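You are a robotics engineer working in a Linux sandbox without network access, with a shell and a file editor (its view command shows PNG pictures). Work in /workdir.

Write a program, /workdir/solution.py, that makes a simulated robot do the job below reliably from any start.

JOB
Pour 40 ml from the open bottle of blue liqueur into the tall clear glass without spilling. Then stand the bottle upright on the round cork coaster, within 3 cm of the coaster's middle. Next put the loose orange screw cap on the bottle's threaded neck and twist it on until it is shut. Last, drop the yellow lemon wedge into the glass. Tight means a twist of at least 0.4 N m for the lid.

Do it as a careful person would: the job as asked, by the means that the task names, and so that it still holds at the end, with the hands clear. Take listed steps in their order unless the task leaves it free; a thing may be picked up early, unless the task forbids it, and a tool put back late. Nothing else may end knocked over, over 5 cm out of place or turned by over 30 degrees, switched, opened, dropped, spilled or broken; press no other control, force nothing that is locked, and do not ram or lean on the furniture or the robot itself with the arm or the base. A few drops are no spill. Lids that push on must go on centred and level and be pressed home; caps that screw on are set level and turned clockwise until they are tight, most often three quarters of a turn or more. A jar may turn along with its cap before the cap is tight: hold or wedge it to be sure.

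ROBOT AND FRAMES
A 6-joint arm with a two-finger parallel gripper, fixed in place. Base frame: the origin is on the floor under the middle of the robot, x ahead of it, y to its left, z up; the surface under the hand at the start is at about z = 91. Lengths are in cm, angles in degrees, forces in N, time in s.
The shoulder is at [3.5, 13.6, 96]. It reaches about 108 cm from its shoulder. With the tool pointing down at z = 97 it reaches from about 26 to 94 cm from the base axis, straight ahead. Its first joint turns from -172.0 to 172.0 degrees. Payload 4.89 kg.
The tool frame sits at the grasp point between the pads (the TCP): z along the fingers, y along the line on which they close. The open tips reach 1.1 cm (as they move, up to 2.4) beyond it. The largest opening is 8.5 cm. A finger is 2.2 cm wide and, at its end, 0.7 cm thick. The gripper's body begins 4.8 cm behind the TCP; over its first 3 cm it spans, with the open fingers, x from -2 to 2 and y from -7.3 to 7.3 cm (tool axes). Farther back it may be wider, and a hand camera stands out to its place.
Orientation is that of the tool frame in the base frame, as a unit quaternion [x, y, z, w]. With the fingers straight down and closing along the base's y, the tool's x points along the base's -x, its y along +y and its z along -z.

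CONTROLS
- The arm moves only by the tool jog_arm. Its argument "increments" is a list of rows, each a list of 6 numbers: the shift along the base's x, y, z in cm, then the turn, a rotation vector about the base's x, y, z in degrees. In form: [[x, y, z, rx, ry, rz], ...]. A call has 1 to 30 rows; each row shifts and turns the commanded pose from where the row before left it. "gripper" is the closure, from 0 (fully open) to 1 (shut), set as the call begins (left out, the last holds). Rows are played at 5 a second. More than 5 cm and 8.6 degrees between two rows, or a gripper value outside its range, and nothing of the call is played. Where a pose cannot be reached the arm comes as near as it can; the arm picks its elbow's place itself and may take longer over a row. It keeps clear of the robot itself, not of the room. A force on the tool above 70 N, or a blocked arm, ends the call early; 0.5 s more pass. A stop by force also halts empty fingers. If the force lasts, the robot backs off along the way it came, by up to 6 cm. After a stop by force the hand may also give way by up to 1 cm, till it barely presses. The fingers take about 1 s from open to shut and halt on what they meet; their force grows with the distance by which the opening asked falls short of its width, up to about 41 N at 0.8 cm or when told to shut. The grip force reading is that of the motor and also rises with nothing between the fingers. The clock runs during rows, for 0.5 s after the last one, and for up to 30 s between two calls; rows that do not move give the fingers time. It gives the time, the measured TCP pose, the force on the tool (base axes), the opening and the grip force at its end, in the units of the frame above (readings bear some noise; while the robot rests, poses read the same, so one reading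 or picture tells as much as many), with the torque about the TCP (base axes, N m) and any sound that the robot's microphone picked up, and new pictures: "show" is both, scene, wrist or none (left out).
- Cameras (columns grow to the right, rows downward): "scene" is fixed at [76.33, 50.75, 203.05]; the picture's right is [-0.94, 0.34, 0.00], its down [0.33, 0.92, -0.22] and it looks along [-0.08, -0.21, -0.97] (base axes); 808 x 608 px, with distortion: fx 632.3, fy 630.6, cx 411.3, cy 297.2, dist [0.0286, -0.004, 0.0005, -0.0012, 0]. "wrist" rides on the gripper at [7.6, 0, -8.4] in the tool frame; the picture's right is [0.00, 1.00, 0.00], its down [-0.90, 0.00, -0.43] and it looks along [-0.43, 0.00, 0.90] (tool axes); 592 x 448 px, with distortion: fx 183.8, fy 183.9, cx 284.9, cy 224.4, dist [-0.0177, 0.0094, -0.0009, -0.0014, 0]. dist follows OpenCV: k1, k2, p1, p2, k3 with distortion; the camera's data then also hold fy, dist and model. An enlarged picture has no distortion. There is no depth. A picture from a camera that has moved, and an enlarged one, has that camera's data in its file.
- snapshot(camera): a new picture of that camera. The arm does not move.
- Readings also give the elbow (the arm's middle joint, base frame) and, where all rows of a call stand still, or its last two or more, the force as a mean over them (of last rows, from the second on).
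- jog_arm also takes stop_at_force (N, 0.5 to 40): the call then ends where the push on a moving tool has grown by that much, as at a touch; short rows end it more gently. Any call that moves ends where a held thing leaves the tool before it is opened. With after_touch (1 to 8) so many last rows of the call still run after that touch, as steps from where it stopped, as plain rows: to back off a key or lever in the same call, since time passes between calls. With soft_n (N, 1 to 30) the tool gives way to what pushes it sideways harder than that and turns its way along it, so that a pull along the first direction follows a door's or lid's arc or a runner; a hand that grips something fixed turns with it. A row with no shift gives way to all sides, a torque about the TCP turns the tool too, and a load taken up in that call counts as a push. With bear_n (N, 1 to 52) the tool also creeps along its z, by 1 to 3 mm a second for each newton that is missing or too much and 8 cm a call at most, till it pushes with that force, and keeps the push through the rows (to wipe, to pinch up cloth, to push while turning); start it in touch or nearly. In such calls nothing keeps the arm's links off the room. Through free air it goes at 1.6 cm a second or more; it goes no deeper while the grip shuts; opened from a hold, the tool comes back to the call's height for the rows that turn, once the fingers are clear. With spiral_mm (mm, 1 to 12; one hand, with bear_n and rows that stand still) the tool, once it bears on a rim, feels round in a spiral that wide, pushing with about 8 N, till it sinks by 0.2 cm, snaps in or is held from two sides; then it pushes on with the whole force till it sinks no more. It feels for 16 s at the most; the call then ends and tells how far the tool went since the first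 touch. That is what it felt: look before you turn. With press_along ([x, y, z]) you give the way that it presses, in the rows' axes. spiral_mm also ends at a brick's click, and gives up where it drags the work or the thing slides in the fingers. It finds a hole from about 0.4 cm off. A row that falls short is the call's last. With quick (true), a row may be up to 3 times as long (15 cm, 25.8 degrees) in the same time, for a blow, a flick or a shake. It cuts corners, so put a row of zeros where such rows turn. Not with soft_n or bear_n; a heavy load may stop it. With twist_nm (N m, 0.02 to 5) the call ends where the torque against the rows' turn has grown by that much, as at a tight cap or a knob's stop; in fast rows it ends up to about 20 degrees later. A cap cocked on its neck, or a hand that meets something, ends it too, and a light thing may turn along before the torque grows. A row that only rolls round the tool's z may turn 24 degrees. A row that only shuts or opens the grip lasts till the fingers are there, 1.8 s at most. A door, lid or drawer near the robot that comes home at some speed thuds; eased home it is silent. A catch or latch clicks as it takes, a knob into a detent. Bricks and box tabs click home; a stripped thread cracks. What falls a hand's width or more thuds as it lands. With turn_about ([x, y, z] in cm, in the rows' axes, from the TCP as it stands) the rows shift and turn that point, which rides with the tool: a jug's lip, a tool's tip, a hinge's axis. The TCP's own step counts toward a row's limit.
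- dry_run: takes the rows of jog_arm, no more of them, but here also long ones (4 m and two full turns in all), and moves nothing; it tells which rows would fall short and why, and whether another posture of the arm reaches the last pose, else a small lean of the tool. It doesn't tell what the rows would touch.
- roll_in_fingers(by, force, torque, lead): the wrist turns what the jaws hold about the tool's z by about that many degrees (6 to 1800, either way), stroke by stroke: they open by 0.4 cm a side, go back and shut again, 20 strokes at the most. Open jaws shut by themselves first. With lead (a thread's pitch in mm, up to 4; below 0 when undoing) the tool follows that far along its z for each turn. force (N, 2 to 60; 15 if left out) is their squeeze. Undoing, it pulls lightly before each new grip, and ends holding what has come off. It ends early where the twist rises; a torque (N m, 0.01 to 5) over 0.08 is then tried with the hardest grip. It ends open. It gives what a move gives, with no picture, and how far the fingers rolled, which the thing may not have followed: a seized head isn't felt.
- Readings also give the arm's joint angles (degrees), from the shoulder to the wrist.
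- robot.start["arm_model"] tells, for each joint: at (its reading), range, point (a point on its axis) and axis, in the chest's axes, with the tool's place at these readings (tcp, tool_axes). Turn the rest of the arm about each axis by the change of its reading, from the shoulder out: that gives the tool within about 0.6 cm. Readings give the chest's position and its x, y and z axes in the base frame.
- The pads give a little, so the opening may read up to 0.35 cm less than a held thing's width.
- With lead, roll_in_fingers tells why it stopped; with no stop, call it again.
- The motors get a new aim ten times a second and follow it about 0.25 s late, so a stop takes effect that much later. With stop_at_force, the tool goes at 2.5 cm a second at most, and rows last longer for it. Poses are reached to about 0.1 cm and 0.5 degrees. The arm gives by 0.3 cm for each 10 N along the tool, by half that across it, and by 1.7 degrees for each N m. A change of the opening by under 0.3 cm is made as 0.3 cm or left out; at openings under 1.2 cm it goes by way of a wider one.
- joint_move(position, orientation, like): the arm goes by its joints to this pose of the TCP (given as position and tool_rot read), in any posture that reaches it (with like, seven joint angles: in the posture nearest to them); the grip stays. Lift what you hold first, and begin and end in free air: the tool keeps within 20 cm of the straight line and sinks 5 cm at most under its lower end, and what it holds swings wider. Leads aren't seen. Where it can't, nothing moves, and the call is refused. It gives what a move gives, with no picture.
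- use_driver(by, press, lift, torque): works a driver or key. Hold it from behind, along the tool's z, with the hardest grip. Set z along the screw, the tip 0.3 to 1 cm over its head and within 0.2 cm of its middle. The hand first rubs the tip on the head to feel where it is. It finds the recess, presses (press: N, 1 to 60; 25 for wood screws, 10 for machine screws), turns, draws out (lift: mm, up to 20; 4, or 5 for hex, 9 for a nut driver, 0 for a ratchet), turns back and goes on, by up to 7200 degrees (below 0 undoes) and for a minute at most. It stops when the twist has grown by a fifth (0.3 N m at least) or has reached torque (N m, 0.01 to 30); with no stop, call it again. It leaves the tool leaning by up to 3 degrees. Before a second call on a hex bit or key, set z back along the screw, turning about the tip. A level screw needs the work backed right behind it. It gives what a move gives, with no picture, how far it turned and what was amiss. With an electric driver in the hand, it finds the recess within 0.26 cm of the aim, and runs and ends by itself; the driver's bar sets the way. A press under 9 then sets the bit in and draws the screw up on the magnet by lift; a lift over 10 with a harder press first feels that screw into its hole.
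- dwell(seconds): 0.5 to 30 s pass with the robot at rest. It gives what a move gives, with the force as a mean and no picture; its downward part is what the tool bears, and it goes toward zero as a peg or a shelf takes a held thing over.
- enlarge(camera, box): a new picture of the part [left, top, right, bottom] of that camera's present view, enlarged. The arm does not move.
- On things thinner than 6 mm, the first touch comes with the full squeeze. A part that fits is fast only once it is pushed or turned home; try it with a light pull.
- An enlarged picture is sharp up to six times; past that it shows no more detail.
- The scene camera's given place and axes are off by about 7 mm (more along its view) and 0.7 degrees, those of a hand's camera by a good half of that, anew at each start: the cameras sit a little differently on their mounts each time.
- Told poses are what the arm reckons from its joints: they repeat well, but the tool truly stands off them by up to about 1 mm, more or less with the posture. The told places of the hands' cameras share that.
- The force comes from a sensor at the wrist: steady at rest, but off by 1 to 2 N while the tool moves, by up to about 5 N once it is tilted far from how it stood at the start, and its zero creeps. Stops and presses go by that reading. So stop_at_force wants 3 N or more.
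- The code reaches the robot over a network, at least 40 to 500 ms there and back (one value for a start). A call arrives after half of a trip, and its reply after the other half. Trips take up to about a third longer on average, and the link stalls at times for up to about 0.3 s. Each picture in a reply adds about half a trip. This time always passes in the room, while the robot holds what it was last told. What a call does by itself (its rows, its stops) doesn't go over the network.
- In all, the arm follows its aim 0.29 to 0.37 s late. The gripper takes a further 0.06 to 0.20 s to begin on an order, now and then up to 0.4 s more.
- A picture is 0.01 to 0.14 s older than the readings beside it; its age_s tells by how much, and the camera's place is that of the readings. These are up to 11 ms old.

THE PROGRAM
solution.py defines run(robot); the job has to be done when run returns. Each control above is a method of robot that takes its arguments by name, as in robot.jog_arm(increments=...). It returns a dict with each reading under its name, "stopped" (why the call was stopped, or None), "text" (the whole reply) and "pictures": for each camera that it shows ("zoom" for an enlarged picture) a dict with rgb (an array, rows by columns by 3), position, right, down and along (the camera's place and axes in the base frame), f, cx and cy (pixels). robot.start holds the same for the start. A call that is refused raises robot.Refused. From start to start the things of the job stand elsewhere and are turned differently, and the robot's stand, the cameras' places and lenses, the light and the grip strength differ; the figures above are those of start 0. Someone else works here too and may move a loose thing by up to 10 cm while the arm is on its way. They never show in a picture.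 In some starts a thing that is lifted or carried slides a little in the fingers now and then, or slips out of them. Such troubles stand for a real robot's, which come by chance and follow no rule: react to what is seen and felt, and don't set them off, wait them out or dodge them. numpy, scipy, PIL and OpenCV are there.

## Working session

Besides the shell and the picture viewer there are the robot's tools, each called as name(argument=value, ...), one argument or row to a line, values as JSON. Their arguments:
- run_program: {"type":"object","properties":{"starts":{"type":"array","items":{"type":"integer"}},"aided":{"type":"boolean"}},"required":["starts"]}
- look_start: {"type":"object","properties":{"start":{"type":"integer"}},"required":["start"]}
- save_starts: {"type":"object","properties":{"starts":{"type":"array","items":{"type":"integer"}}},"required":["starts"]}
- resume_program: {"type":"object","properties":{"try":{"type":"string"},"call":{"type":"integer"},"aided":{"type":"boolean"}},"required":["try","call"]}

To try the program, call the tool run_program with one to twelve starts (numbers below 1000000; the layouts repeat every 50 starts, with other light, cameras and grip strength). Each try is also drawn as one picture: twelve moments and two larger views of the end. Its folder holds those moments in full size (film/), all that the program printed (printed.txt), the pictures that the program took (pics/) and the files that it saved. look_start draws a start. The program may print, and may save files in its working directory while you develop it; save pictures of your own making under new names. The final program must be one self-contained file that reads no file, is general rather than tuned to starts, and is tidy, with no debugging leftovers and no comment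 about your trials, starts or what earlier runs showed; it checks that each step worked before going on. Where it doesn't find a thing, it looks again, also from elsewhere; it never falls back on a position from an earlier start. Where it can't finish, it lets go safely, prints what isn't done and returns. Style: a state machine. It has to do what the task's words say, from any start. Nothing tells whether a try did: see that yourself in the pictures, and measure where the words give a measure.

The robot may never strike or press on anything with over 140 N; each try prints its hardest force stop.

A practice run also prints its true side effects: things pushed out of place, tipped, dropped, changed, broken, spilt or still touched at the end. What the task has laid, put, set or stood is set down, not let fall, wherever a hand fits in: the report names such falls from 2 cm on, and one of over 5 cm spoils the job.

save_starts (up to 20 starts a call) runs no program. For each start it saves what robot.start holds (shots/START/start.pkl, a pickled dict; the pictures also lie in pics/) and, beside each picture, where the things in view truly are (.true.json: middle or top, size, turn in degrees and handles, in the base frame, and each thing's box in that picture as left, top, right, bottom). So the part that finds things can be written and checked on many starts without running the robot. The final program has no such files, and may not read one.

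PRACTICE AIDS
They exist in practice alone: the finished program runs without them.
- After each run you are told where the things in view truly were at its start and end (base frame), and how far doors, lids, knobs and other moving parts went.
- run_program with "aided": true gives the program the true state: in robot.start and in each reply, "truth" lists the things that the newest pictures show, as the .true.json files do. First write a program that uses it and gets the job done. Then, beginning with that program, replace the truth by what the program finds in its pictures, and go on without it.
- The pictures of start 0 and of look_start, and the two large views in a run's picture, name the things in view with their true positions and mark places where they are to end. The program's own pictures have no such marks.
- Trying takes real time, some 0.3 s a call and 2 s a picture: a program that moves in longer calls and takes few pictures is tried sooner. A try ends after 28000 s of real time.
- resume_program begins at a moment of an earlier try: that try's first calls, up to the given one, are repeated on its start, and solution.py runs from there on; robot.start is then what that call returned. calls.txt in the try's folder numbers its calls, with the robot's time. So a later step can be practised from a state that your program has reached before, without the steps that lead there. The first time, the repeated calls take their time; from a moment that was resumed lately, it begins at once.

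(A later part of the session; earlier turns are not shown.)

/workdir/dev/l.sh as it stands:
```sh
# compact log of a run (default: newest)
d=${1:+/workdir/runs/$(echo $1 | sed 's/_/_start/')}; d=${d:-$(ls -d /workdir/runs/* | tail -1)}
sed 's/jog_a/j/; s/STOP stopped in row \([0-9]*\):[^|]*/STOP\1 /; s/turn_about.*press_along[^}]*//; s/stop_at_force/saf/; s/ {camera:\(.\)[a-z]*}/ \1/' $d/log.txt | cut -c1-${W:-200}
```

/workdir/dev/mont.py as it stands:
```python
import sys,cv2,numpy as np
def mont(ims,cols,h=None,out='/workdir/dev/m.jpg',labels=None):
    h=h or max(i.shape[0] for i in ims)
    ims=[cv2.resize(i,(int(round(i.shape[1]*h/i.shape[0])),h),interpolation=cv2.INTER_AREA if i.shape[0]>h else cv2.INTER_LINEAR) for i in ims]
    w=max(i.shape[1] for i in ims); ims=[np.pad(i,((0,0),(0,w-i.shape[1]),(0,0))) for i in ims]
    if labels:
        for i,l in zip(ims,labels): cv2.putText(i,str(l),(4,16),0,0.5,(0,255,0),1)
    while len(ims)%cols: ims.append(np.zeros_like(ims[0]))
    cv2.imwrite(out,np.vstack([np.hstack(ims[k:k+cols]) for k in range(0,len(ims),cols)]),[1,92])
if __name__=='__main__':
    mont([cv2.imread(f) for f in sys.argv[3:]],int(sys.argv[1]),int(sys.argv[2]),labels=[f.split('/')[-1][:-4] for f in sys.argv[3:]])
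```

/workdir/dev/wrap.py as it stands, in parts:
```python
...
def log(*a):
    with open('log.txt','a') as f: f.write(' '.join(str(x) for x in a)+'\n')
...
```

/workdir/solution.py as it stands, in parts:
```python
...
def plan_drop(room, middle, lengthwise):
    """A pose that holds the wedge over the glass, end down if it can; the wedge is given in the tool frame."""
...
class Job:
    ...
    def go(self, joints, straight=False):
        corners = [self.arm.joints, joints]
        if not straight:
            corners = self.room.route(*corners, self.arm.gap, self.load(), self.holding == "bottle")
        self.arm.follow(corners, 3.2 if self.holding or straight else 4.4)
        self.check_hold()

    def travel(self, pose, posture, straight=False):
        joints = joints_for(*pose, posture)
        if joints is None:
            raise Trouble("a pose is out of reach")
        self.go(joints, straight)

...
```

```bash
cd /workdir/runs; for s in 7 107 131 115 122 125 209 213 222 246; do for d in *_start$s; do [ -f $d/printed.txt ] && echo -n "$d:$(grep -c '_lemon: the \(arm was held\|lemon is not\)' $d/printed.txt):$(grep -c 'slid' $d/printed.txt) "; done; echo; done; cd /workdir/dev; P=../runs/079_start292/pics; ls $P | grep png | tail -36 | head -16 | tr '\n' ' '; python mont.py 4 330 $P/14[4-9]_zoom.png $P/15*_zoom.png $P/16*_zoom.png
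```

```text
015_start7:0:0 039_start7:5:0 
042_start107:5:0 043_start107:0:0 044_start107:0:0 
042_start131:3:0 043_start131:0:0 044_start131:0:0 
046_start115:1:0 050_start115:1:0 
042_start122:0:0 044_start122:0:0 046_start122:0:0 054_start122:1:0 055_start122:0:0 056_start122:0:0 057_start122:0:0 060_start122:0:0 
054_start125:1:0 
061_start209:1:0 
064_start213:1:0 
064_start222:1:0 
069_start246:1:0 070_start246:0:0 072_start246:0:0 073_start246:0:0 
097_zoom.png 103_zoom.png 104_scene.png 110_zoom.png 115_zoom.png 119_zoom.png 120_zoom.png 131_zoom.png 144_zoom.png 146_scene.png 149_zoom.png 161_zoom.png 163_zoom.png 164_zoom.png 166_zoom.png 168_zoom.png [ WARN:0@0.021] global loadsave.cpp:275 findDecoder imread_('../runs/079_start292/pics/15*_zoom.png'): can't open/read file: check file path/integrity
Traceback (most recent call last):
  File "/workdir/dev/mont.py", line 11, in <module>
    mont([cv2.imread(f) for f in sys.argv[3:]],int(sys.argv[1]),int(sys.argv[2]),labels=[f.split('/')[-1][:-4] for f in sys.argv[3:]])
    ~~~~^^^^^^^^^^^^^^^^^^^^^^^^^^^^^^^^^^^^^^^^^^^^^^^^^^^^^^^^^^^^^^^^^^^^^^^^^^^^^^^^^^^^^^^^^^^^^^^^^^^^^^^^^^^^^^^^^^^^^^^^^^^^^^
  File "/workdir/dev/mont.py", line 4, in mont
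    ims=[cv2.resize(i,(int(round(i.shape[1]*h/i.shape[0])),h),interpolation=cv2.INTER_AREA if i.shape[0]>h else cv2.INTER_LINEAR) for i in ims]
                                 ^^^^^^^
AttributeError: 'NoneType' object has no attribute 'shape'
```

View /workdir/dev/m.jpg

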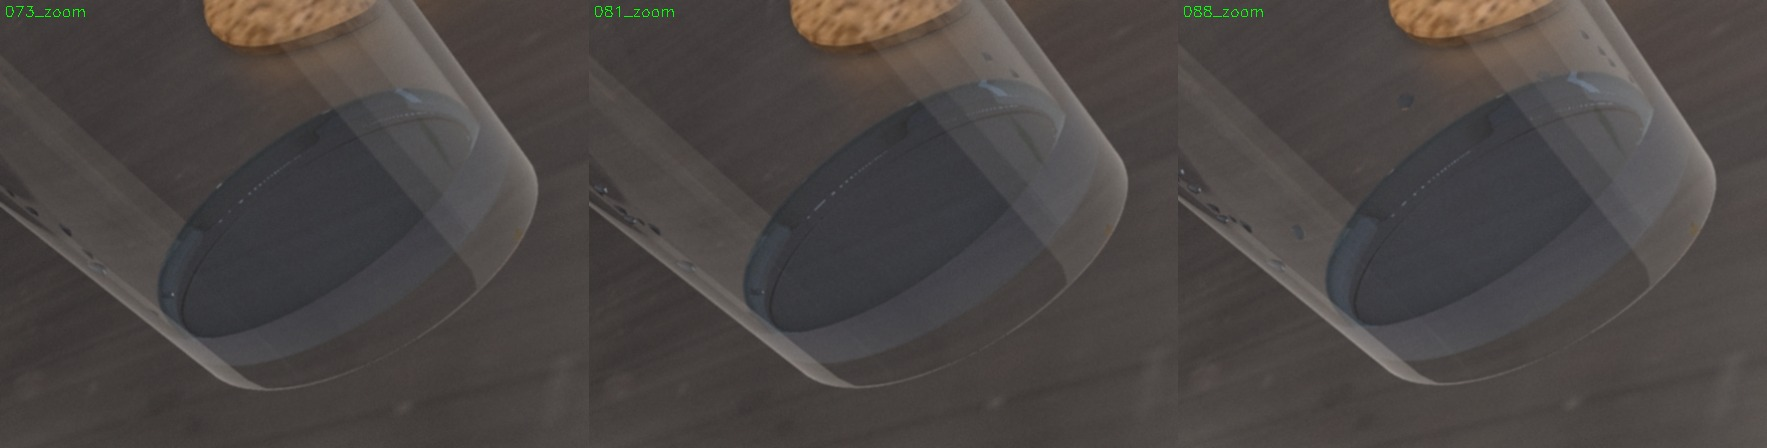

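```bash
cd /workdir/dev; P=../runs/079_start292/pics; python mont.py 3 380 $P/{149,161,163,164,166,168}_zoom.png; sed -n '/^def find_low_things/,/^def [a-z_]*(/p' src/c_vision.py; sed -n '/^def holds_wedge/,/^def [a-z_]*(/p' src/c_vision.py
```

```text
def find_low_things(view, spot, half, height, covered):
    """Coaster, cap and wedges by colour and size: {name: (spot, azimuth of its length)}.

    What lies behind the upright cylinders (spot, radius, height) in `covered` is left out.
    """
    step = 0.2 if half > 8 else 0.08
    grid = level_grid(spot, half, step, height)
    warm, leaf = (tint - np.median(tint) for tint in tints(view.colours(grid)))
    yellow = blur(warm + leaf / 2, 0.12 / step) * view.shows(grid)
    rays = grid - view.place
    for axis, radius, tall in covered:
        share = ((axis - view.place[:2]) * rays[..., :2]).sum(-1) / (rays[..., :2] ** 2 + 1e-6).sum(-1)
        top = max((COUNTER + tall - view.place[2]) / rays[0, 0, 2], 0)
        nearest = view.place[:2] + share.clip(top, 1)[..., None] * rays[..., :2]
        yellow[norm(nearest - axis, axis=-1) < radius] = 0
    count, labels, stats, _ = cv2.connectedComponentsWithStats((yellow > 0.05).astype(np.uint8))
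    found = {}
    for label in range(1, count):
        if stats[label, cv2.CC_STAT_AREA] * step ** 2 < 3:
            continue
        blob = labels == label
        strength = np.percentile(yellow[blob], 80)
        blob &= yellow > strength / 2
        points = grid[blob][:, :2]
        spreads, directions = np.linalg.eigh(np.cov(points.T))
        width, length = 4 * np.sqrt(np.maximum(spreads, 0))
        hue = np.median(leaf[blob] / np.maximum(warm[blob], 0.01))
        misfits = {
            "coaster": [(width - 9.7) / 1.5, (length - 9.8) / 1.2, (hue + 0.45) / 0.25],
            "cap": [(width - 3.35) / 0.7, (length - 3.9) / 1.4, (hue + 0.45) / 0.25],
            "lemon": [(width - 2.1) / 0.9, (length - 4.7) / 1.2, (hue + 0.17) / 0.2],
            "lime": [(width - 2.2) / 1.0, (length - 4.5) / 1.2, (hue - 0.45) / 0.35],
        }
        name = min(misfits, key=lambda key: norm(misfits[key]))
        misfit = norm(misfits[name]) + max(0.09 - strength, 0) * 40
        rank = misfit + norm(points.mean(0) - spot) / half
        if misfit < 1.5 and rank < found.get(name, [np.inf])[0]:
            found[name] = rank, points.mean(0), azimuth_of(directions[:, 1])
    return {name: (spot, lengthwise) for name, (_, spot, lengthwise) in found.items()}


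def counter_edges(view, spots):
def holds_wedge(view, spot):
    """Whether a yellow patch lies in the blue at the bottom of the glass."""
    grid = level_grid(spot, 6, 0.08, 2.8)
    yellow = sum(tints(view.colours(grid)))
    dbg("yellow", blur(yellow, 3)[norm(grid[..., :2] - spot, axis=-1) < 2.3].max() - np.median(yellow))
    return blur(yellow, 3)[norm(grid[..., :2] - spot, axis=-1) < 2.3].max() > np.median(yellow) + 0.019


def edge_misses(view, foot):
```

View /workdir/dev/m.jpg

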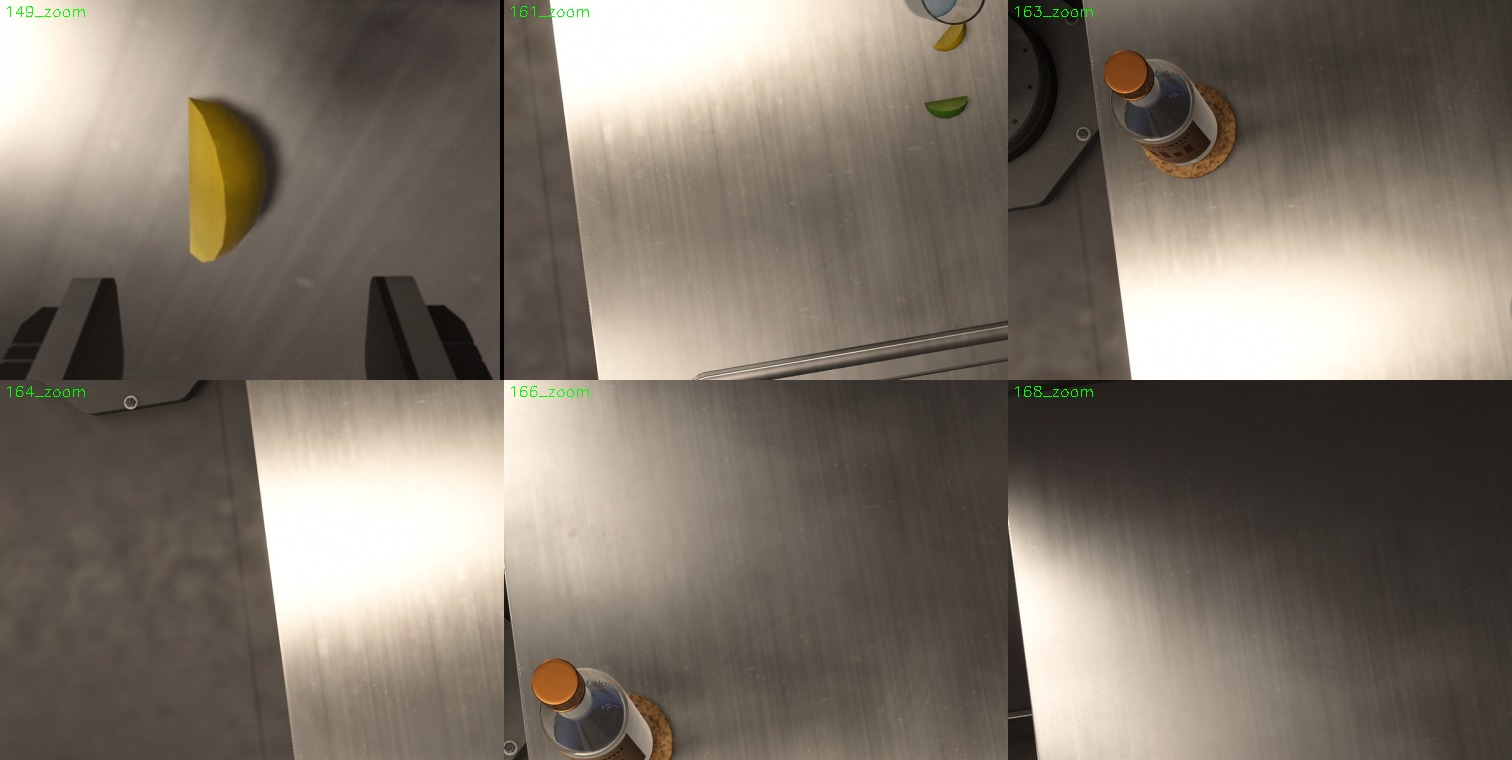

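```bash
cd /workdir/runs; ls -d 0[4-7]*_start* | wc -l; grep -H "^[a-z_]*: " 04[4-9]*/printed.txt 0[5-7]*/printed.txt | grep "held up\|not in the fingers" | sed 's/.printed.txt//' | uniq -c; cd ../dev; for r in 046_115 050_115 054_122 054_125; do echo == $r; W=190 sh l.sh $r | grep -B9 -A3 "TROUBLE.*\(held up\|fingers\)" | tail -13; done
```

```text
237
      1 046_start115:drop_lemon: the arm was held up
     11 046_start115:recover: the arm was held up
      1 050_start115:shift_lemon: the arm was held up
      1 054_start122:take_lemon: the arm was held up
      1 054_start125:drop_lemon: the arm was held up
      1 056_start122:stand_bottle: the arm was held up
      1 057_start122:give_up: the arm was held up
      1 059_start170:take_bottle: the arm was held up
      1 061_start209:drop_lemon: the arm was held up
      1 064_start213:take_lemon: the arm was held up
      1 064_start222:shift_lemon: the arm was held up
      1 069_start236:dose: the arm was held up
     16 069_start236:recover: the arm was held up
      1 069_start236:give_up: the arm was held up
      1 069_start236:let_go: the arm was held up
      1 069_start246:drop_lemon: the arm was held up
      1 075_start252:drop_lemon: the arm was held up
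      1 077_start274:drop_lemon: the arm was held up
      1 078_start281:shift_lemon: the arm was held up
      1 078_start420:line_up: the bottle is not in the fingers
      1 079_start292:drop_lemon: the arm was held up
      1 079_start368:take_bottle: the arm was held up
== 046_115
STATE recover call 161
  #162 dwell {seconds:0.5} t306.6 p[44.74,-2.43,157.46] F[1.3,0.28,-0.98] T[-0.03,0.17,0.0] g5.52 
  #163 j8 t307.8 p[44.62,-2.51,157.52] F[1.5,0.6,-0.9] T[-0.07,0.2,0.0] g5.47 out of reach, approached as far as the arm can: row 2 (row 2: joint 3 at its end (1 is at the shoulder); short b
   > TROUBLE the arm was held up
STATE recover call 163
  #164 dwell {seconds:0.5} t308.9 p[44.58,-2.46,157.53] F[1.39,0.58,-0.79] T[-0.09,0.2,-0.01] g5.47 
  #165 j8 t310.1 p[44.42,-2.49,157.68] F[1.4,0.4,-1.0] T[-0.05,0.17,-0.01] g5.52 out of reach, approached as far as the arm can: row 2 (row 2: joint 3 at its end (1 is at the shoulder); shor
   > TROUBLE the arm was held up
STATE recover call 165
  #166 dwell {seconds:0.5} t311.2 p[44.41,-2.48,157.68] F[1.39,0.38,-0.93] T[-0.02,0.18,0.02] g5.52 
  #167 j8 t312.4 p[44.19,-2.48,157.79] F[1.4,0.1,-1.4] T[-0.01,0.16,0.02] g5.52 out of reach, approached as far as the arm can: row 2 (row 2: joint 3 at its end (1 is at the shoulder); short
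   > TROUBLE the arm was held up
STATE give_up call 167
== 050_115
   > lemon [65.61 20.2 ] -157.75018798517075 [65.6, 20.4, 91.7] 21.0 lean 34.999999999999986
  #133 j4 t276.9 p[65.43,17.33,99.14] F[0.6,0.7,-0.4] T[-0.01,0.08,-0.03] g6.33 
  #134 j9 {saf:8} t280.2 p[65.47,19.34,93.81] F[0.8,0.6,-0.5] T[0.01,0.1,-0.01] g6.28 
  #135 j3 {gripper:0.84} t282.2 p[65.47,19.32,93.84] F[0.62,0.76,-0.05] T[-0.01,0.09,-0.02] g4.07 
  #136 j9 t284.8 p[65.5,19.39,99.83] F[0.2,0.6,-1.0] T[0.04,0.02,-0.07] g4.07  |lemon 65.6,20.5,97.7 y22 t120
   > HELD lemon [-0.31  0.    2.38] tilt 120 call 136
STATE shift_lemon call 136
  #137 j14 t288.5 p[67.4,9.02,97.68] F[0.9,0.7,-1.2] T[-0.02,0.11,-0.01] g1.4 STOP9 |lemon 63.9,12.1,91.5 y47 t120
   > SLID lemon [-3.44 -4.67  5.12] tilt 120 call 137
   > TROUBLE the arm was held up
STATE recover call 137
  #138 dwell {seconds:0.5} t289.6 p[67.4,9.04,97.68] F[0.96,1.07,-1.18] T[-0.05,0.14,-0.02] g1.4 
  #139 j3 {gripper:0.35} t292.0 p[67.4,9.04,97.68] F[0.95,1.13,-1.14] T[-0.09,0.14,-0.03] g5.45 
== 054_122
  #283 j9 t557.1 p[32.65,46.25,117.02] F[0.1,-1.0,0.0] T[0.16,0.03,-0.02] g4.49 
  #284 enlar w 
  #285 j16 t561.7 p[75.49,14.76,117.01] F[-0.6,-1.2,1.2] T[0.16,0.0,0.01] g4.49 
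  #286 enlar w 
   > found lemon [100.71  23.92] [99.6, 25.0, 91.9]
  #287 j27 t568.6 p[99.05,23.44,99.54] F[-0.7,-1.3,1.0] T[0.18,-0.05,0.02] g4.49 
  #288 j4 t570.3 p[98.96,23.45,99.56] F[0.1,-0.9,0.1] T[0.13,0.02,0.0] g4.49 
  #289 j9 {saf:8} t572.1 p[99.15,23.58,98.65] F[-0.6,-0.7,0.4] T[0.09,-0.04,-0.03] g4.49 STOP4 |bottle 91.4,25.8,94.6 y-101 t90 |cap 105.3,23.4,94.5 y-100 t90
   > MOVED cap [105.4  24.7  94.7] [105.3  23.4  94.5] tilt 90 hand [99.15, 23.58, 98.65]
   > TROUBLE the fingers came down on something
STATE recover call 289
  #290 dwell {seconds:0.5} t573.3 p[99.17,23.51,98.65] F[-1.04,-0.73,0.7] T[0.02,-0.12,-0.05] g4.49 
  #291 snaps s 
== 054_125
  #131 j4 t306.1 p[84.74,-21.91,99.65] F[0.4,-0.5,0.2] T[0.04,0.06,0.02] g4.52 
  #132 j10 {saf:8} t309.7 p[84.71,-21.9,93.5] F[0.8,0.3,0.6] T[-0.05,0.09,0.01] g4.52 
  #133 j3 {gripper:0.84} t311.9 p[84.71,-21.9,93.51] F[0.63,0.18,0.82] T[-0.02,0.09,0.01] g1.85 
  #134 j9 t314.6 p[84.76,-21.87,99.54] F[-0.1,-0.7,-0.2] T[0.08,-0.03,0.0] g1.85  |lemon 84.9,-21.9,97.9 y141 t0
   > HELD lemon [-0.13  0.07  1.64] tilt 0 call 134
STATE drop_lemon call 134
  #135 j23 t320.7 p[93.91,-9.82,107.64] F[-0.2,-2.1,-1.5] T[0.23,-0.13,0.17] g1.85  |lemon 94.6,-10.2,106.3 y-128 t31
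  #136 j23 t325.0 p[91.0,5.52,112.58] F[-0.5,-3.7,-4.1] T[0.09,-0.52,0.49] g1.32 STOP18 |lemon 98.6,-0.6,91.9 y30 t0
   > SLID lemon [-12.36   6.58  18.08] tilt 0 call 136
   > TROUBLE the arm was held up
STATE recover call 136
  #137 dwell {seconds:0.5} t326.3 p[91.0,5.52,112.58] F[-0.42,-3.42,-3.6] T[0.08,-0.5,0.44] g1.32 
  #138 j3 {gripper:0.35} t328.4 p[91.0,5.52,112.58] F[-0.44,-3.42,-3.6] T[0.09,-0.46,0.42] g5.51 
```

```bash
cd /workdir/dev; cat wrapper.py; sed -n 1,200p wrap.py | cut -c1-220; cat l.sh
```

```text
import sys; sys.path.insert(0,'/workdir/dev')
import wrap
def run(robot): wrap.run(robot)
"""dev harness: logs every call with the truth, checkpoints the job's state"""
import sys,os,pickle,json,time,traceback,importlib.util
import numpy as np
np.set_printoptions(precision=2,suppress=True,linewidth=220)
SH={'blue curacao bottle':'bottle','tall glass':'glass','coaster':'coaster','lemon wedge':'lemon','lid':'cap','lime wedge':'lime'}
def log(*a):
    with open('log.txt','a') as f: f.write(' '.join(str(x) for x in a)+'\n')
class Proxy:
    def __init__(s,robot,n=0):
        s._r=robot; s.start=robot.start; s.Refused=robot.Refused; s.n=n; s.T={}; s.shown={}; s.pics=0; s.see(robot.start)
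    def see(s,r):
        out=''
        for t in r.get('truth') or []:
            if t['name'] not in SH: continue
            k=SH[t['name']]; s.T[k]=t; v=np.r_[t['centre'],t['yaw'],t['tilt']]; o=s.shown.get(k)
            if o is None or abs(v-o)[:3].max()>0.25 or abs(v-o)[3:].max()>2:
                s.shown[k]=v; out+=' |%s %s y%g t%g'%(k,','.join('%.1f'%x for x in v[:3]),v[3],v[4])
        return out
    def slide(s,r):
        job=s.__dict__.get('job'); T={SH[t['name']]:t for t in r.get('truth') or [] if t['name'] in SH}
        if not job: return
        last=s.__dict__.setdefault('last',{}); h=job.holding
        for k,t in T.items():
            c=np.array(t['centre'])
            if k!=h and k in last and not(k=='cap' and c[2]>110) and np.linalg.norm(c-last[k])>1.0 and k!=s.__dict__.get('was'): log('   > MOVED',k,last[k],c,'tilt',t['tilt'],'hand',r.get('position'))
            last[k]=c
            if k==s.__dict__.get('was') and k!=h: s.was=None
        if h: s.was=h
        if h in T and 'tool_rot' in r:
            from scipy.spatial.transform import Rotation
            v=(np.array(T[h]['centre'])-r['position'])@Rotation.from_quat(r['tool_rot']).as_matrix(); o=s.__dict__.get('rel')
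            if o is None or np.linalg.norm(v-o)>0.3: log('   > HELD' if o is None else '   > SLID',h,v,'tilt',T[h]['tilt'],'call',s.n); s.rel=v
        elif not h: s.rel=None
    def __getattr__(s,name):
        if name.startswith('_'): raise AttributeError(name)
        f=getattr(s._r,name)
        def call(**k):
            try: r=f(**k)
            except Exception as e: log('  REFUSED',name,str(e)[:200]); raise
            s.n+=1; o={a:(round(b,2) if isinstance(b,float) else b) for a,b in k.items() if a not in('increments','position','orientation','like','box')}
            line='  #%d %s%s%s'%(s.n,name[:5],len(k['increments']) if 'increments' in k else '',' '+str(o).replace("'",'').replace(' ','') if o else '')
            if 'position' in r and name!='snapshot': line+=(' t%.1f p%s F%s T%s g%s'%(r['time'],r['position'],r.get('mean force',r['ft_force']),r['wrist_torque'],r['finger_gap'])).replace(', ',',')
            if r.get('stopped'): line+=' STOP '+r['stopped'][:50]
            std=('time','position','tool_rot','ft_force','wrist_torque','finger_gap','grasp_force','joint angles','elbow','chest','mean force','joints allow')
            ex=[l[:160] for l in r['text'].split('\n') if l and l!=r.get('stopped') and not l.startswith(std)] if not r.get('pictures') else []
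            for c,p in (r.get('pictures') or {}).items():
                import cv2
                os.makedirs('v',exist_ok=True); d={a:b for a,b in p.items() if a!='rgb'}; d['png']=cv2.imencode('.png',p['rgb'])[1].tobytes(); d['truth']=dict(s.T,**{SH[t['name']]:t for t in r.get('truth') or [] if t['na
                job=getattr(s,'job',None)
                if job: d['mount']=(job.hand if k.get('camera')=='wrist' else job.scene).mount.copy(); d['tool']=(job.arm.place,job.arm.axes); d['spots']=dict(job.room.spots)
                pickle.dump(d,open('v/%03d.pkl'%s.n,'wb'))
            log(line,*ex,s.see(r)); s.slide(r)
            return r
        return call
def run(robot,resume=None,stop=None,hook=None):
    spec=importlib.util.spec_from_file_location('core','/workdir/dev/core.py'); core=importlib.util.module_from_spec(spec); sys.modules['core']=core; spec.loader.exec_module(core)
    P=Proxy(robot); core.dbg=lambda *a: log('   >',*a); core.TRUE=P.T
    if resume:
        class U(pickle.Unpickler):
            def persistent_load(s,i): return P
        P.n,name,job=U(open('/workdir/runs/%s/ck_%s.pkl'%resume,'rb')).load(); job.arm.robot=P
    else: job,name=core.Job(P),'survey'
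    P.job=job
    if hook: hook(core,job,P)
    step=core.Job.step
    def stepped(self,name):
        class K(pickle.Pickler):
            def persistent_id(s,o): return 1 if o is P else None
        K(open('ck_%d.pkl'%P.n,'wb')).dump((P.n,name,self)); log('STATE',name,'call',P.n); P.state=name
        if name==stop or P.n>330: return None
        return step(self,name)
    core.Job.step=stepped
    try: job.run(name)
    except Exception: log(traceback.format_exc()); print('CRASH',traceback.format_exc()[-200:])
# compact log of a run (default: newest)
d=${1:+/workdir/runs/$(echo $1 | sed 's/_/_start/')}; d=${d:-$(ls -d /workdir/runs/* | tail -1)}
sed 's/jog_a/j/; s/STOP stopped in row \([0-9]*\):[^|]*/STOP\1 /; s/turn_about.*press_along[^}]*//; s/stop_at_force/saf/; s/ {camera:\(.\)[a-z]*}/ \1/' $d/log.txt | cut -c1-${W:-200}
```

```bash
cd /workdir/dev; cat > creep.py <<'E'
import sys; sys.path.insert(0,'/workdir/dev')
import wrap, numpy as np
def hook(core,job,P):
    J=core.Job; cal=J.calibrate
    def calibrate(self):
        s=cal(self)
        if not self.calibrated: return s
        self.done|={'poured','stood','capped','tight'}; self.crowded=False
        return 'take_lemon'
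    def drop_lemon(self):
        arm=self.arm; home=arm.joints; t0=arm.time
        posture,place,axes=core.plan_drop(self.room,*self.wedge)
        def say(tag):
            t=P.T.get('lemon'); wrap.log('CREEP',tag,'t %.0f'%(arm.time-t0),(np.array(t['centre'])-arm.place)@arm.axes,'gap',arm.gap,'tilt',t['tilt'])
        say('start')
        try:
            for k in range(4):
                self.travel((place+5*core.UP,axes),posture); say('out')
                self.go(home); say('back')
        except core.Trouble as e: say('LOST')
        return None
    J.calibrate,J.drop_lemon=calibrate,drop_lemon
def run(robot): wrap.run(robot,hook=hook)
E
cp creep.py ../solution.py
```

```text
(no output)
```

run_program(
  starts=[292,274,252,125,209,601,603,604,606,608],
  aided=true,
)

```text
start 292: the program ran to its end; ended at 74 s after 27 calls; force stops 0; side effects: lemon wedge is still touched; picture: runs/080_start292/film.png
truly, at the start (base frame, cm): blue curacao bottle middle [73.0, 43.3, 105.9], turned 118.0 degrees; tall glass middle [93.2, 19.3, 98.5], turned -169.0 degrees; coaster middle [53.5, 13.0, 91.3], turned 134.0 degrees; lemon wedge middle [90.1, -8.8, 91.9], turned -22.0 degrees
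truly, at the end (base frame, cm): blue curacao bottle middle [73.0, 43.3, 105.9], turned 118.0 degrees; tall glass middle [93.2, 19.3, 98.5], turned -169.0 degrees; coaster middle [53.5, 13.0, 91.3], turned 134.0 degrees; lemon wedge middle [90.0, -9.3, 97.4], turned -25.0 degrees; lime wedge middle [102.1, 10.0, 91.9], turned -135.0 degrees; lid middle [64.3, 7.8, 92.2], turned -135.0 degrees; plug middle [132.8, -2.4, 92.6], turned -45.0 degrees
truly, parts that move: top bar sink unit drawer slides from 0 (shut) to 475 (open) mm: 0 at the start, 0 to 0 on the way, 0 at the end; second bar sink unit drawer slides from 0 (shut) to 475 (open) mm: 0 at the start, 0 to 0 on the way, 0 at the end
Not done: drop the lemon wedge into the glass

start 274: the program ran to its end; ended at 130 s after 36 calls; force stops 0; side effects: lemon wedge is still touched; picture: runs/080_start274/film.png
truly, at the start (base frame, cm): blue curacao bottle middle [77.6, 64.1, 105.9], turned -155.0 degrees; tall glass middle [84.1, 51.7, 98.5], turned 144.0 degrees; coaster middle [50.3, 53.2, 91.3], turned -122.0 degrees; lemon wedge middle [87.7, 32.3, 91.9], turned -1.0 degrees
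truly, at the end (base frame, cm): blue curacao bottle middle [77.6, 64.1, 105.9], turned -155.0 degrees; tall glass middle [84.1, 51.7, 98.5], turned 144.0 degrees; coaster middle [50.3, 53.2, 91.3], turned -122.0 degrees; lemon wedge middle [87.7, 31.8, 97.4], turned -2.0 degrees; lime wedge middle [102.8, 24.8, 91.9], turned -135.0 degrees; lid middle [64.3, 21.9, 92.2], turned -135.0 degrees
truly, parts that move: top bar sink unit drawer slides from 0 (shut) to 475 (open) mm: 0 at the start, 0 to 0 on the way, 0 at the end; second bar sink unit drawer slides from 0 (shut) to 475 (open) mm: 0 at the start, 0 to 0 on the way, 0 at the end
Not done: drop the lemon wedge into the glass

start 252: the program ran to its end; ended at 66 s after 24 calls; force stops 0; side effects: none; picture: runs/080_start252/film.png
truly, at the start (base frame, cm): blue curacao bottle middle [65.1, 57.6, 105.9], turned -161.0 degrees; tall glass middle [86.8, -2.9, 98.5], turned 151.0 degrees; coaster middle [58.6, 33.6, 91.3], turned 8.0 degrees; lemon wedge middle [58.6, -2.0, 91.9], turned -143.0 degrees
truly, at the end (base frame, cm): blue curacao bottle middle [65.1, 57.6, 105.9], turned -161.0 degrees; tall glass middle [86.8, -2.9, 98.5], turned 151.0 degrees; coaster middle [58.6, 33.6, 91.3], turned 8.0 degrees; lemon wedge middle [61.2, -7.6, 91.7], turned 73.0 degrees; lime wedge middle [66.8, -20.2, 91.9], turned 180.0 degrees; lid middle [46.0, 5.0, 92.2], turned 180.0 degrees
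truly, parts that move: top bar sink unit drawer slides from 0 (shut) to 475 (open) mm: 0 at the start, 0 to 0 on the way, 0 at the end; second bar sink unit drawer slides from 0 (shut) to 475 (open) mm: 0 at the start, 0 to 0 on the way, 0 at the end
Not done: drop the lemon wedge into the glass

start 125: the program ran to its end; ended at 87 s after 32 calls; force stops 0; side effects: none; picture: runs/080_start125/film.png
truly, at the start (base frame, cm): blue curacao bottle middle [50.7, 46.3, 105.9], turned 134.0 degrees; tall glass middle [89.4, 8.6, 98.5], turned -27.0 degrees; coaster middle [43.4, 25.3, 91.3], turned 53.0 degrees; lemon wedge middle [84.7, -22.1, 91.9], turned 141.0 degrees
truly, at the end (base frame, cm): blue curacao bottle middle [50.7, 46.3, 105.9], turned 134.0 degrees; tall glass middle [89.4, 8.6, 98.5], turned -27.0 degrees; coaster middle [51.5, 20.1, 91.3], turned 55.0 degrees; lemon wedge middle [96.6, -14.9, 91.7], turned -8.0 degrees; lime wedge middle [93.3, -0.2, 91.9], turned -135.0 degrees; lid middle [64.3, 14.9, 92.2], turned -135.0 degrees; plug middle [132.8, 4.7, 92.6], turned -45.0 degrees
truly, parts that move: top bar sink unit drawer slides from 0 (shut) to 475 (open) mm: 0 at the start, 0 to 0 on the way, 0 at the end; second bar sink unit drawer slides from 0 (shut) to 475 (open) mm: 0 at the start, 0 to 0 on the way, 0 at the end
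Not done: drop the lemon wedge into the glass

start 209: the program ran to its end; ended at 53 s after 23 calls; force stops 0; side effects: none; picture: runs/080_start209/film.png
truly, at the start (base frame, cm): blue curacao bottle middle [37.9, 44.7, 105.9], turned 5.0 degrees; tall glass middle [92.1, 36.3, 98.5], turned 116.0 degrees; coaster middle [75.2, 25.0, 91.3], turned 129.0 degrees; lemon wedge middle [92.0, 12.6, 91.9], turned -7.0 degrees
truly, at the end (base frame, cm): blue curacao bottle middle [37.9, 44.7, 105.9], turned 5.0 degrees; tall glass middle [92.1, 36.3, 98.5], turned 116.0 degrees; coaster middle [75.2, 25.0, 91.3], turned 129.0 degrees; lemon wedge middle [97.8, 3.3, 91.9], turned 150.0 degrees; lime wedge middle [99.9, 0.2, 91.9], turned -135.0 degrees; lid middle [71.4, 14.8, 92.2], turned -135.0 degrees
truly, parts that move: top bar sink unit drawer slides from 0 (shut) to 475 (open) mm: 0 at the start, 0 to 0 on the way, 0 at the end; second bar sink unit drawer slides from 0 (shut) to 475 (open) mm: 0 at the start, 0 to 0 on the way, 0 at the end
Not done: drop the lemon wedge into the glass

start 601: the program ran to its end; ended at 129 s after 35 calls; force stops 0; side effects: lemon wedge is still touched; picture: runs/080_start601/film.png
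truly, at the start (base frame, cm): blue curacao bottle middle [53.3, 46.3, 105.9], turned -65.0 degrees; tall glass middle [69.2, 2.6, 98.5], turned -24.0 degrees; coaster middle [68.8, 21.0, 91.3], turned 4.0 degrees; lemon wedge middle [72.4, -16.9, 91.9], turned -38.0 degrees
truly, at the end (base frame, cm): blue curacao bottle middle [53.3, 46.3, 105.9], turned -65.0 degrees; tall glass middle [69.2, 2.6, 98.5], turned -24.0 degrees; coaster middle [68.8, 21.0, 91.3], turned 4.0 degrees; lemon wedge middle [72.3, -17.2, 97.8], turned -44.0 degrees; lime wedge middle [83.3, -1.7, 91.9], turned -135.0 degrees; lid middle [60.8, 11.3, 92.2], turned -135.0 degrees
truly, parts that move: top bar sink unit drawer slides from 0 (shut) to 475 (open) mm: 0 at the start, 0 to 0 on the way, 0 at the end; second bar sink unit drawer slides from 0 (shut) to 475 (open) mm: 0 at the start, 0 to 0 on the way, 0 at the end
Not done: drop the lemon wedge into the glass

start 603: the program ran to its end; ended at 74 s after 25 calls; force stops 0; side effects: none; picture: runs/080_start603/film.png
truly, at the start (base frame, cm): blue curacao bottle middle [51.4, 47.9, 105.9], turned 116.0 degrees; tall glass middle [74.0, 28.1, 98.5], turned 41.0 degrees; coaster middle [59.0, 27.4, 91.3], turned 139.0 degrees; lemon wedge middle [75.2, 6.8, 91.9], turned 52.0 degrees
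truly, at the end (base frame, cm): blue curacao bottle middle [51.4, 47.9, 105.9], turned 116.0 degrees; tall glass middle [74.0, 28.1, 98.5], turned 41.0 degrees; coaster middle [59.0, 27.4, 91.3], turned 139.0 degrees; lemon wedge middle [90.8, 12.0, 91.7], turned -136.0 degrees; lid middle [64.3, 14.9, 92.2], turned -135.0 degrees; lime wedge middle [93.0, 0.1, 91.9], turned -135.0 degrees
truly, parts that move: top bar sink unit drawer slides from 0 (shut) to 475 (open) mm: 0 at the start, 0 to 0 on the way, 0 at the end; second bar sink unit drawer slides from 0 (shut) to 475 (open) mm: 0 at the start, 0 to 0 on the way, 0 at the end
Not done: drop the lemon wedge into the glass

start 604: the program ran to its end; ended at 66 s after 24 calls; force stops 0; side effects: none; picture: runs/080_start604/film.png
truly, at the start (base frame, cm): blue curacao bottle middle [47.6, 31.2, 105.9], turned 5.0 degrees; tall glass middle [91.5, 37.2, 98.5], turned 91.0 degrees; coaster middle [65.0, 44.1, 91.3], turned -9.0 degrees; lemon wedge middle [68.3, 30.2, 91.9], turned 37.0 degrees
truly, at the end (base frame, cm): blue curacao bottle middle [47.6, 31.2, 105.9], turned 5.0 degrees; tall glass middle [91.5, 37.2, 98.5], turned 91.0 degrees; coaster middle [65.0, 44.1, 91.3], turned -9.0 degrees; lemon wedge middle [79.0, 18.7, 91.9], turned -8.0 degrees; lime wedge middle [97.9, 12.9, 91.9], turned -135.0 degrees; lid middle [64.3, 14.9, 92.2], turned -135.0 degrees
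truly, parts that move: top bar sink unit drawer slides from 0 (shut) to 475 (open) mm: 0 at the start, 0 to 0 on the way, 0 at the end; second bar sink unit drawer slides from 0 (shut) to 475 (open) mm: 0 at the start, 0 to 0 on the way, 0 at the end
Not done: drop the lemon wedge into the glass

start 606: the program ran to its end; ended at 121 s after 35 calls; force stops 0; side effects: lemon wedge is still touched; picture: runs/080_start606/film.png
truly, at the start (base frame, cm): blue curacao bottle middle [38.5, 51.3, 105.9], turned -42.0 degrees; tall glass middle [70.1, 29.0, 98.5], turned 133.0 degrees; coaster middle [54.8, 35.9, 91.3], turned -30.0 degrees; lemon wedge middle [81.5, 12.2, 91.9], turned 0.0 degrees
truly, at the end (base frame, cm): blue curacao bottle middle [38.5, 51.3, 105.9], turned -42.0 degrees; tall glass middle [70.1, 29.0, 98.5], turned 133.0 degrees; coaster middle [54.8, 35.9, 91.3], turned -30.0 degrees; lemon wedge middle [81.4, 12.1, 97.9], turned 0.0 degrees; lime wedge middle [97.7, 12.6, 91.9], turned -135.0 degrees; lid middle [60.8, 11.3, 92.2], turned -135.0 degrees
truly, parts that move: top bar sink unit drawer slides from 0 (shut) to 475 (open) mm: 0 at the start, 0 to 0 on the way, 0 at the end; second bar sink unit drawer slides from 0 (shut) to 475 (open) mm: 0 at the start, 0 to 0 on the way, 0 at the end
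Not done: drop the lemon wedge into the glass

start 608: the program ran to its end; ended at 111 s after 35 calls; force stops 0; side effects: lemon wedge is still touched; picture: runs/080_start608/film.png
truly, at the start (base frame, cm): blue curacao bottle middle [41.3, 25.6, 105.9], turned 113.0 degrees; tall glass middle [85.1, 23.5, 98.5], turned -174.0 degrees; coaster middle [57.7, 35.4, 91.3], turned 51.0 degrees; lemon wedge middle [94.5, 0.0, 91.9], turned -12.0 degrees
truly, at the end (base frame, cm): blue curacao bottle middle [41.3, 25.6, 105.9], turned 113.0 degrees; tall glass middle [85.1, 23.5, 98.5], turned -174.0 degrees; coaster middle [57.7, 35.4, 91.3], turned 51.0 degrees; lemon wedge middle [94.6, -0.2, 97.8], turned -14.0 degrees; lime wedge middle [90.4, -4.4, 91.9], turned -135.0 degrees; lid middle [60.8, 11.3, 92.2], turned -135.0 degrees
truly, parts that move: top bar sink unit drawer slides from 0 (shut) to 475 (open) mm: 0 at the start, 0 to 0 on the way, 0 at the end
Not done: drop the lemon wedge into the glass
```

```bash
cd /workdir; cp dev/v6.py solution.py; for d in runs/080_*; do echo $d; grep CREEP $d/log.txt | cut -c7- | sed 's/  */ /g' | awk '{printf "%s | ",$0}'; echo; done
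```

```text
runs/080_start125
start t 0 [-0.06 0.03 1.51] gap 1.91 tilt 0 | out t 6 [-0.11 0.09 1.49] gap 1.85 tilt 71 | back t 11 [-0.03 0.09 1.53] gap 1.85 tilt 2 | out t 17 [-0.03 0.11 1.65] gap 1.75 tilt 71 | back t 22 [-0.06 0.21 1.65] gap 1.75 tilt 7 | out t 28 [-0.09 0.13 1.66] gap 1.75 tilt 70 | back t 34 [-0.11 0.19 1.68] gap 1.72 tilt 9 | LOST t 37 [ 2.29 -9.05 11.01] gap 1.32 tilt 120 | 
runs/080_start209
start t 0 [-0.05 -0.15 1.66] gap 1.68 tilt 1 | out t 10 [ 0.12 -0.05 1.75] gap 1.68 tilt 77 | LOST t 18 [ 6.36 -9.99 18.34] gap 1.33 tilt 0 | 
runs/080_start252
start t 0 [0.11 0.13 1.55] gap 1.85 tilt 3 | out t 6 [0.07 0.07 1.54] gap 1.85 tilt 70 | back t 12 [0.13 0.15 1.6 ] gap 1.85 tilt 3 | out t 18 [0.1 0.07 1.53] gap 1.85 tilt 70 | back t 24 [0.17 0.23 1.71] gap 1.71 tilt 9 | LOST t 27 [-0.32 8.78 10.76] gap 1.15 tilt 120 | 
runs/080_start274
start t 0 [0.06 0.12 1.68] gap 1.79 tilt 0 | out t 11 [ 0.16 -0.03 1.69] gap 1.79 tilt 77 | back t 21 [0.14 0.14 1.71] gap 1.79 tilt 0 | out t 32 [0.12 0. 1.76] gap 1.79 tilt 77 | back t 43 [0.16 0.11 1.73] gap 1.79 tilt 0 | out t 53 [0.05 0.02 1.75] gap 1.79 tilt 78 | back t 64 [0.08 0.36 2.04] gap 1.6 tilt 16 | out t 75 [0.13 0.21 2.04] gap 1.6 tilt 79 | back t 85 [0.11 0.36 2.03] gap 1.6 tilt 16 | 
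runs/080_start292
start t 0 [-0.14 -0.03 1.58] gap 1.79 tilt 0 | out t 9 [-0.2 -0.07 1.62] gap 1.79 tilt 77 | back t 18 [-0.18 -0.01 1.66] gap 1.79 tilt 0 | out t 27 [-0.18 -0.29 1.96] gap 1.64 tilt 78 | LOST t 36 [-0.19 -0.24 2.11] gap 1.48 tilt 7 | 
runs/080_start601
start t 0 [-0.14 -0.16 1.91] gap 1.65 tilt 3 | out t 11 [-0.09 -0.07 1.87] gap 1.65 tilt 74 | back t 22 [-0.09 -0.15 1.9 ] gap 1.65 tilt 3 | out t 33 [-0.05 -0.16 1.9 ] gap 1.61 tilt 75 | back t 44 [-0.12 -0.2 1.86] gap 1.61 tilt 3 | out t 55 [-0.03 -0.16 1.91] gap 1.61 tilt 74 | back t 66 [-0.15 -0.13 1.88] gap 1.61 tilt 4 | out t 77 [-0.13 -0.15 1.92] gap 1.61 tilt 74 | back t 87 [-0.11 -0.13 1.87] gap 1.61 tilt 4 | 
runs/080_start603
start t 0 [-0.07 0.03 1.56] gap 1.81 tilt 2 | out t 11 [-0.05 0.05 1.62] gap 1.81 tilt 70 | back t 22 [0.04 0.24 1.83] gap 1.6 tilt 12 | LOST t 29 [ -1.25 -18.85 20.23] gap 1.2 tilt 120 | 
runs/080_start604
start t 0 [-0.27 -0.12 1.61] gap 1.76 tilt 5 | out t 6 [-0.26 -0.09 1.7 ] gap 1.76 tilt 77 | back t 12 [-0.19 -0.08 1.62] gap 1.76 tilt 5 | out t 18 [-0.3 -0.14 1.68] gap 1.76 tilt 77 | back t 24 [-0.23 -0.25 1.72] gap 1.72 tilt 8 | LOST t 28 [20.07 -6.4 16.32] gap 1.33 tilt 0 | 
runs/080_start606
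start t 0 [-0.2 -0. 1.54] gap 1.85 tilt 0 | out t 11 [-0.18 -0.04 1.55] gap 1.85 tilt 70 | back t 21 [-0.18 -0.04 1.56] gap 1.85 tilt 1 | out t 31 [-0.23 -0.12 1.55] gap 1.85 tilt 70 | back t 42 [-0.27 -0.06 1.59] gap 1.85 tilt 1 | out t 52 [-0.23 -0.11 1.56] gap 1.85 tilt 70 | back t 63 [-0.24 -0.04 1.6 ] gap 1.8 tilt 1 | out t 73 [-0.19 -0.03 1.6 ] gap 1.8 tilt 70 | back t 83 [-0.23 -0.04 1.57] gap 1.8 tilt 1 | 
runs/080_start608
start t 0 [ 0.14 -0.08 1.71] gap 1.84 tilt 1 | out t 9 [ 0.07 -0.02 1.67] gap 1.84 tilt 76 | back t 18 [ 0.14 -0.14 1.73] gap 1.84 tilt 1 | out t 27 [ 0.08 -0. 1.69] gap 1.79 tilt 76 | back t 36 [ 0.16 -0.08 1.77] gap 1.79 tilt 1 | out t 45 [0.01 0.01 1.71] gap 1.79 tilt 77 | back t 54 [ 0.1 -0.15 1.76] gap 1.79 tilt 1 | out t 63 [0.07 0.02 1.69] gap 1.79 tilt 76 | back t 72 [ 0.18 -0.17 1.74] gap 1.79 tilt 1 | 
```

```bash
cd /workdir/dev; ls; cat creep.py; wc -l src/*; diff ../solution.py v6.py && echo same
```

```text
__pycache__
a.txt
b.txt
b1.py
b2.py
build.sh
c1.py
ck.py
cm.py
core.py
creep.py
d1.py
d2.py
d3.py
d4.py
d5.py
d6.py
d7.py
d8.py
d9.py
e1.py
e2.py
e3.py
e4.py
e5.py
ed.py
endp.py
fall.py
final.py
g1.py
g10.py
g2.py
g3.py
g4.py
g5.py
g6.py
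g7.py
g8.pkl
g8.py
g9.py
gauge.pkl
gauge_true.pkl
gauge_wide.pkl
gl.pkl
gl.py
gl2.py
l.sh
layouts.pkl
lib.py
low.pkl
m.jpg
m1.jpg
mont.py
near.py
none.pkl
o.jpg
p1.py
paths.pkl
paths0.pkl
paths25.pkl
po.py
q.sh
s.sh
s1.py
s2.py
se.py
se2.py
se3.py
sheet.py
sheet0.jpg
sheet1.jpg
sheet2.jpg
sheet3.jpg
sheet4.jpg
sim.py
src
src_v1
sv.py
t1.py
t10.py
t11.py
t12.py
t13.py
t14.py
t15.py
t2.py
t20.py
t212.py
t212b.py
t3.py
t4.py
t4.txt
t5.py
t6.py
t7.py
t8.py
t9.py
tab.py
v1.py
v2.py
v3.py
v4.py
v5.py
v6.py
vis.py
vv.py
w1.py
w2.py
wrap.py
wrapper.py
import sys; sys.path.insert(0,'/workdir/dev')
import wrap, numpy as np
def hook(core,job,P):
    J=core.Job; cal=J.calibrate
    def calibrate(self):
        s=cal(self)
        if not self.calibrated: return s
        self.done|={'poured','stood','capped','tight'}; self.crowded=False
        return 'take_lemon'
    def drop_lemon(self):
        arm=self.arm; home=arm.joints; t0=arm.time
        posture,place,axes=core.plan_drop(self.room,*self.wedge)
        def say(tag):
            t=P.T.get('lemon'); wrap.log('CREEP',tag,'t %.0f'%(arm.time-t0),(np.array(t['centre'])-arm.place)@arm.axes,'gap',arm.gap,'tilt',t['tilt'])
        say('start')
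        try:
            for k in range(4):
                self.travel((place+5*core.UP,axes),posture); say('out')
                self.go(home); say('back')
        except core.Trouble as e: say('LOST')
        return None
    J.calibrate,J.drop_lemon=calibrate,drop_lemon
def run(robot): wrap.run(robot,hook=hook)
  168 src/a_head.py
  456 src/b_room.py
  291 src/c_vision.py
  126 src/d_robot.py
  627 src/e_job.py
 1668 total
same
```

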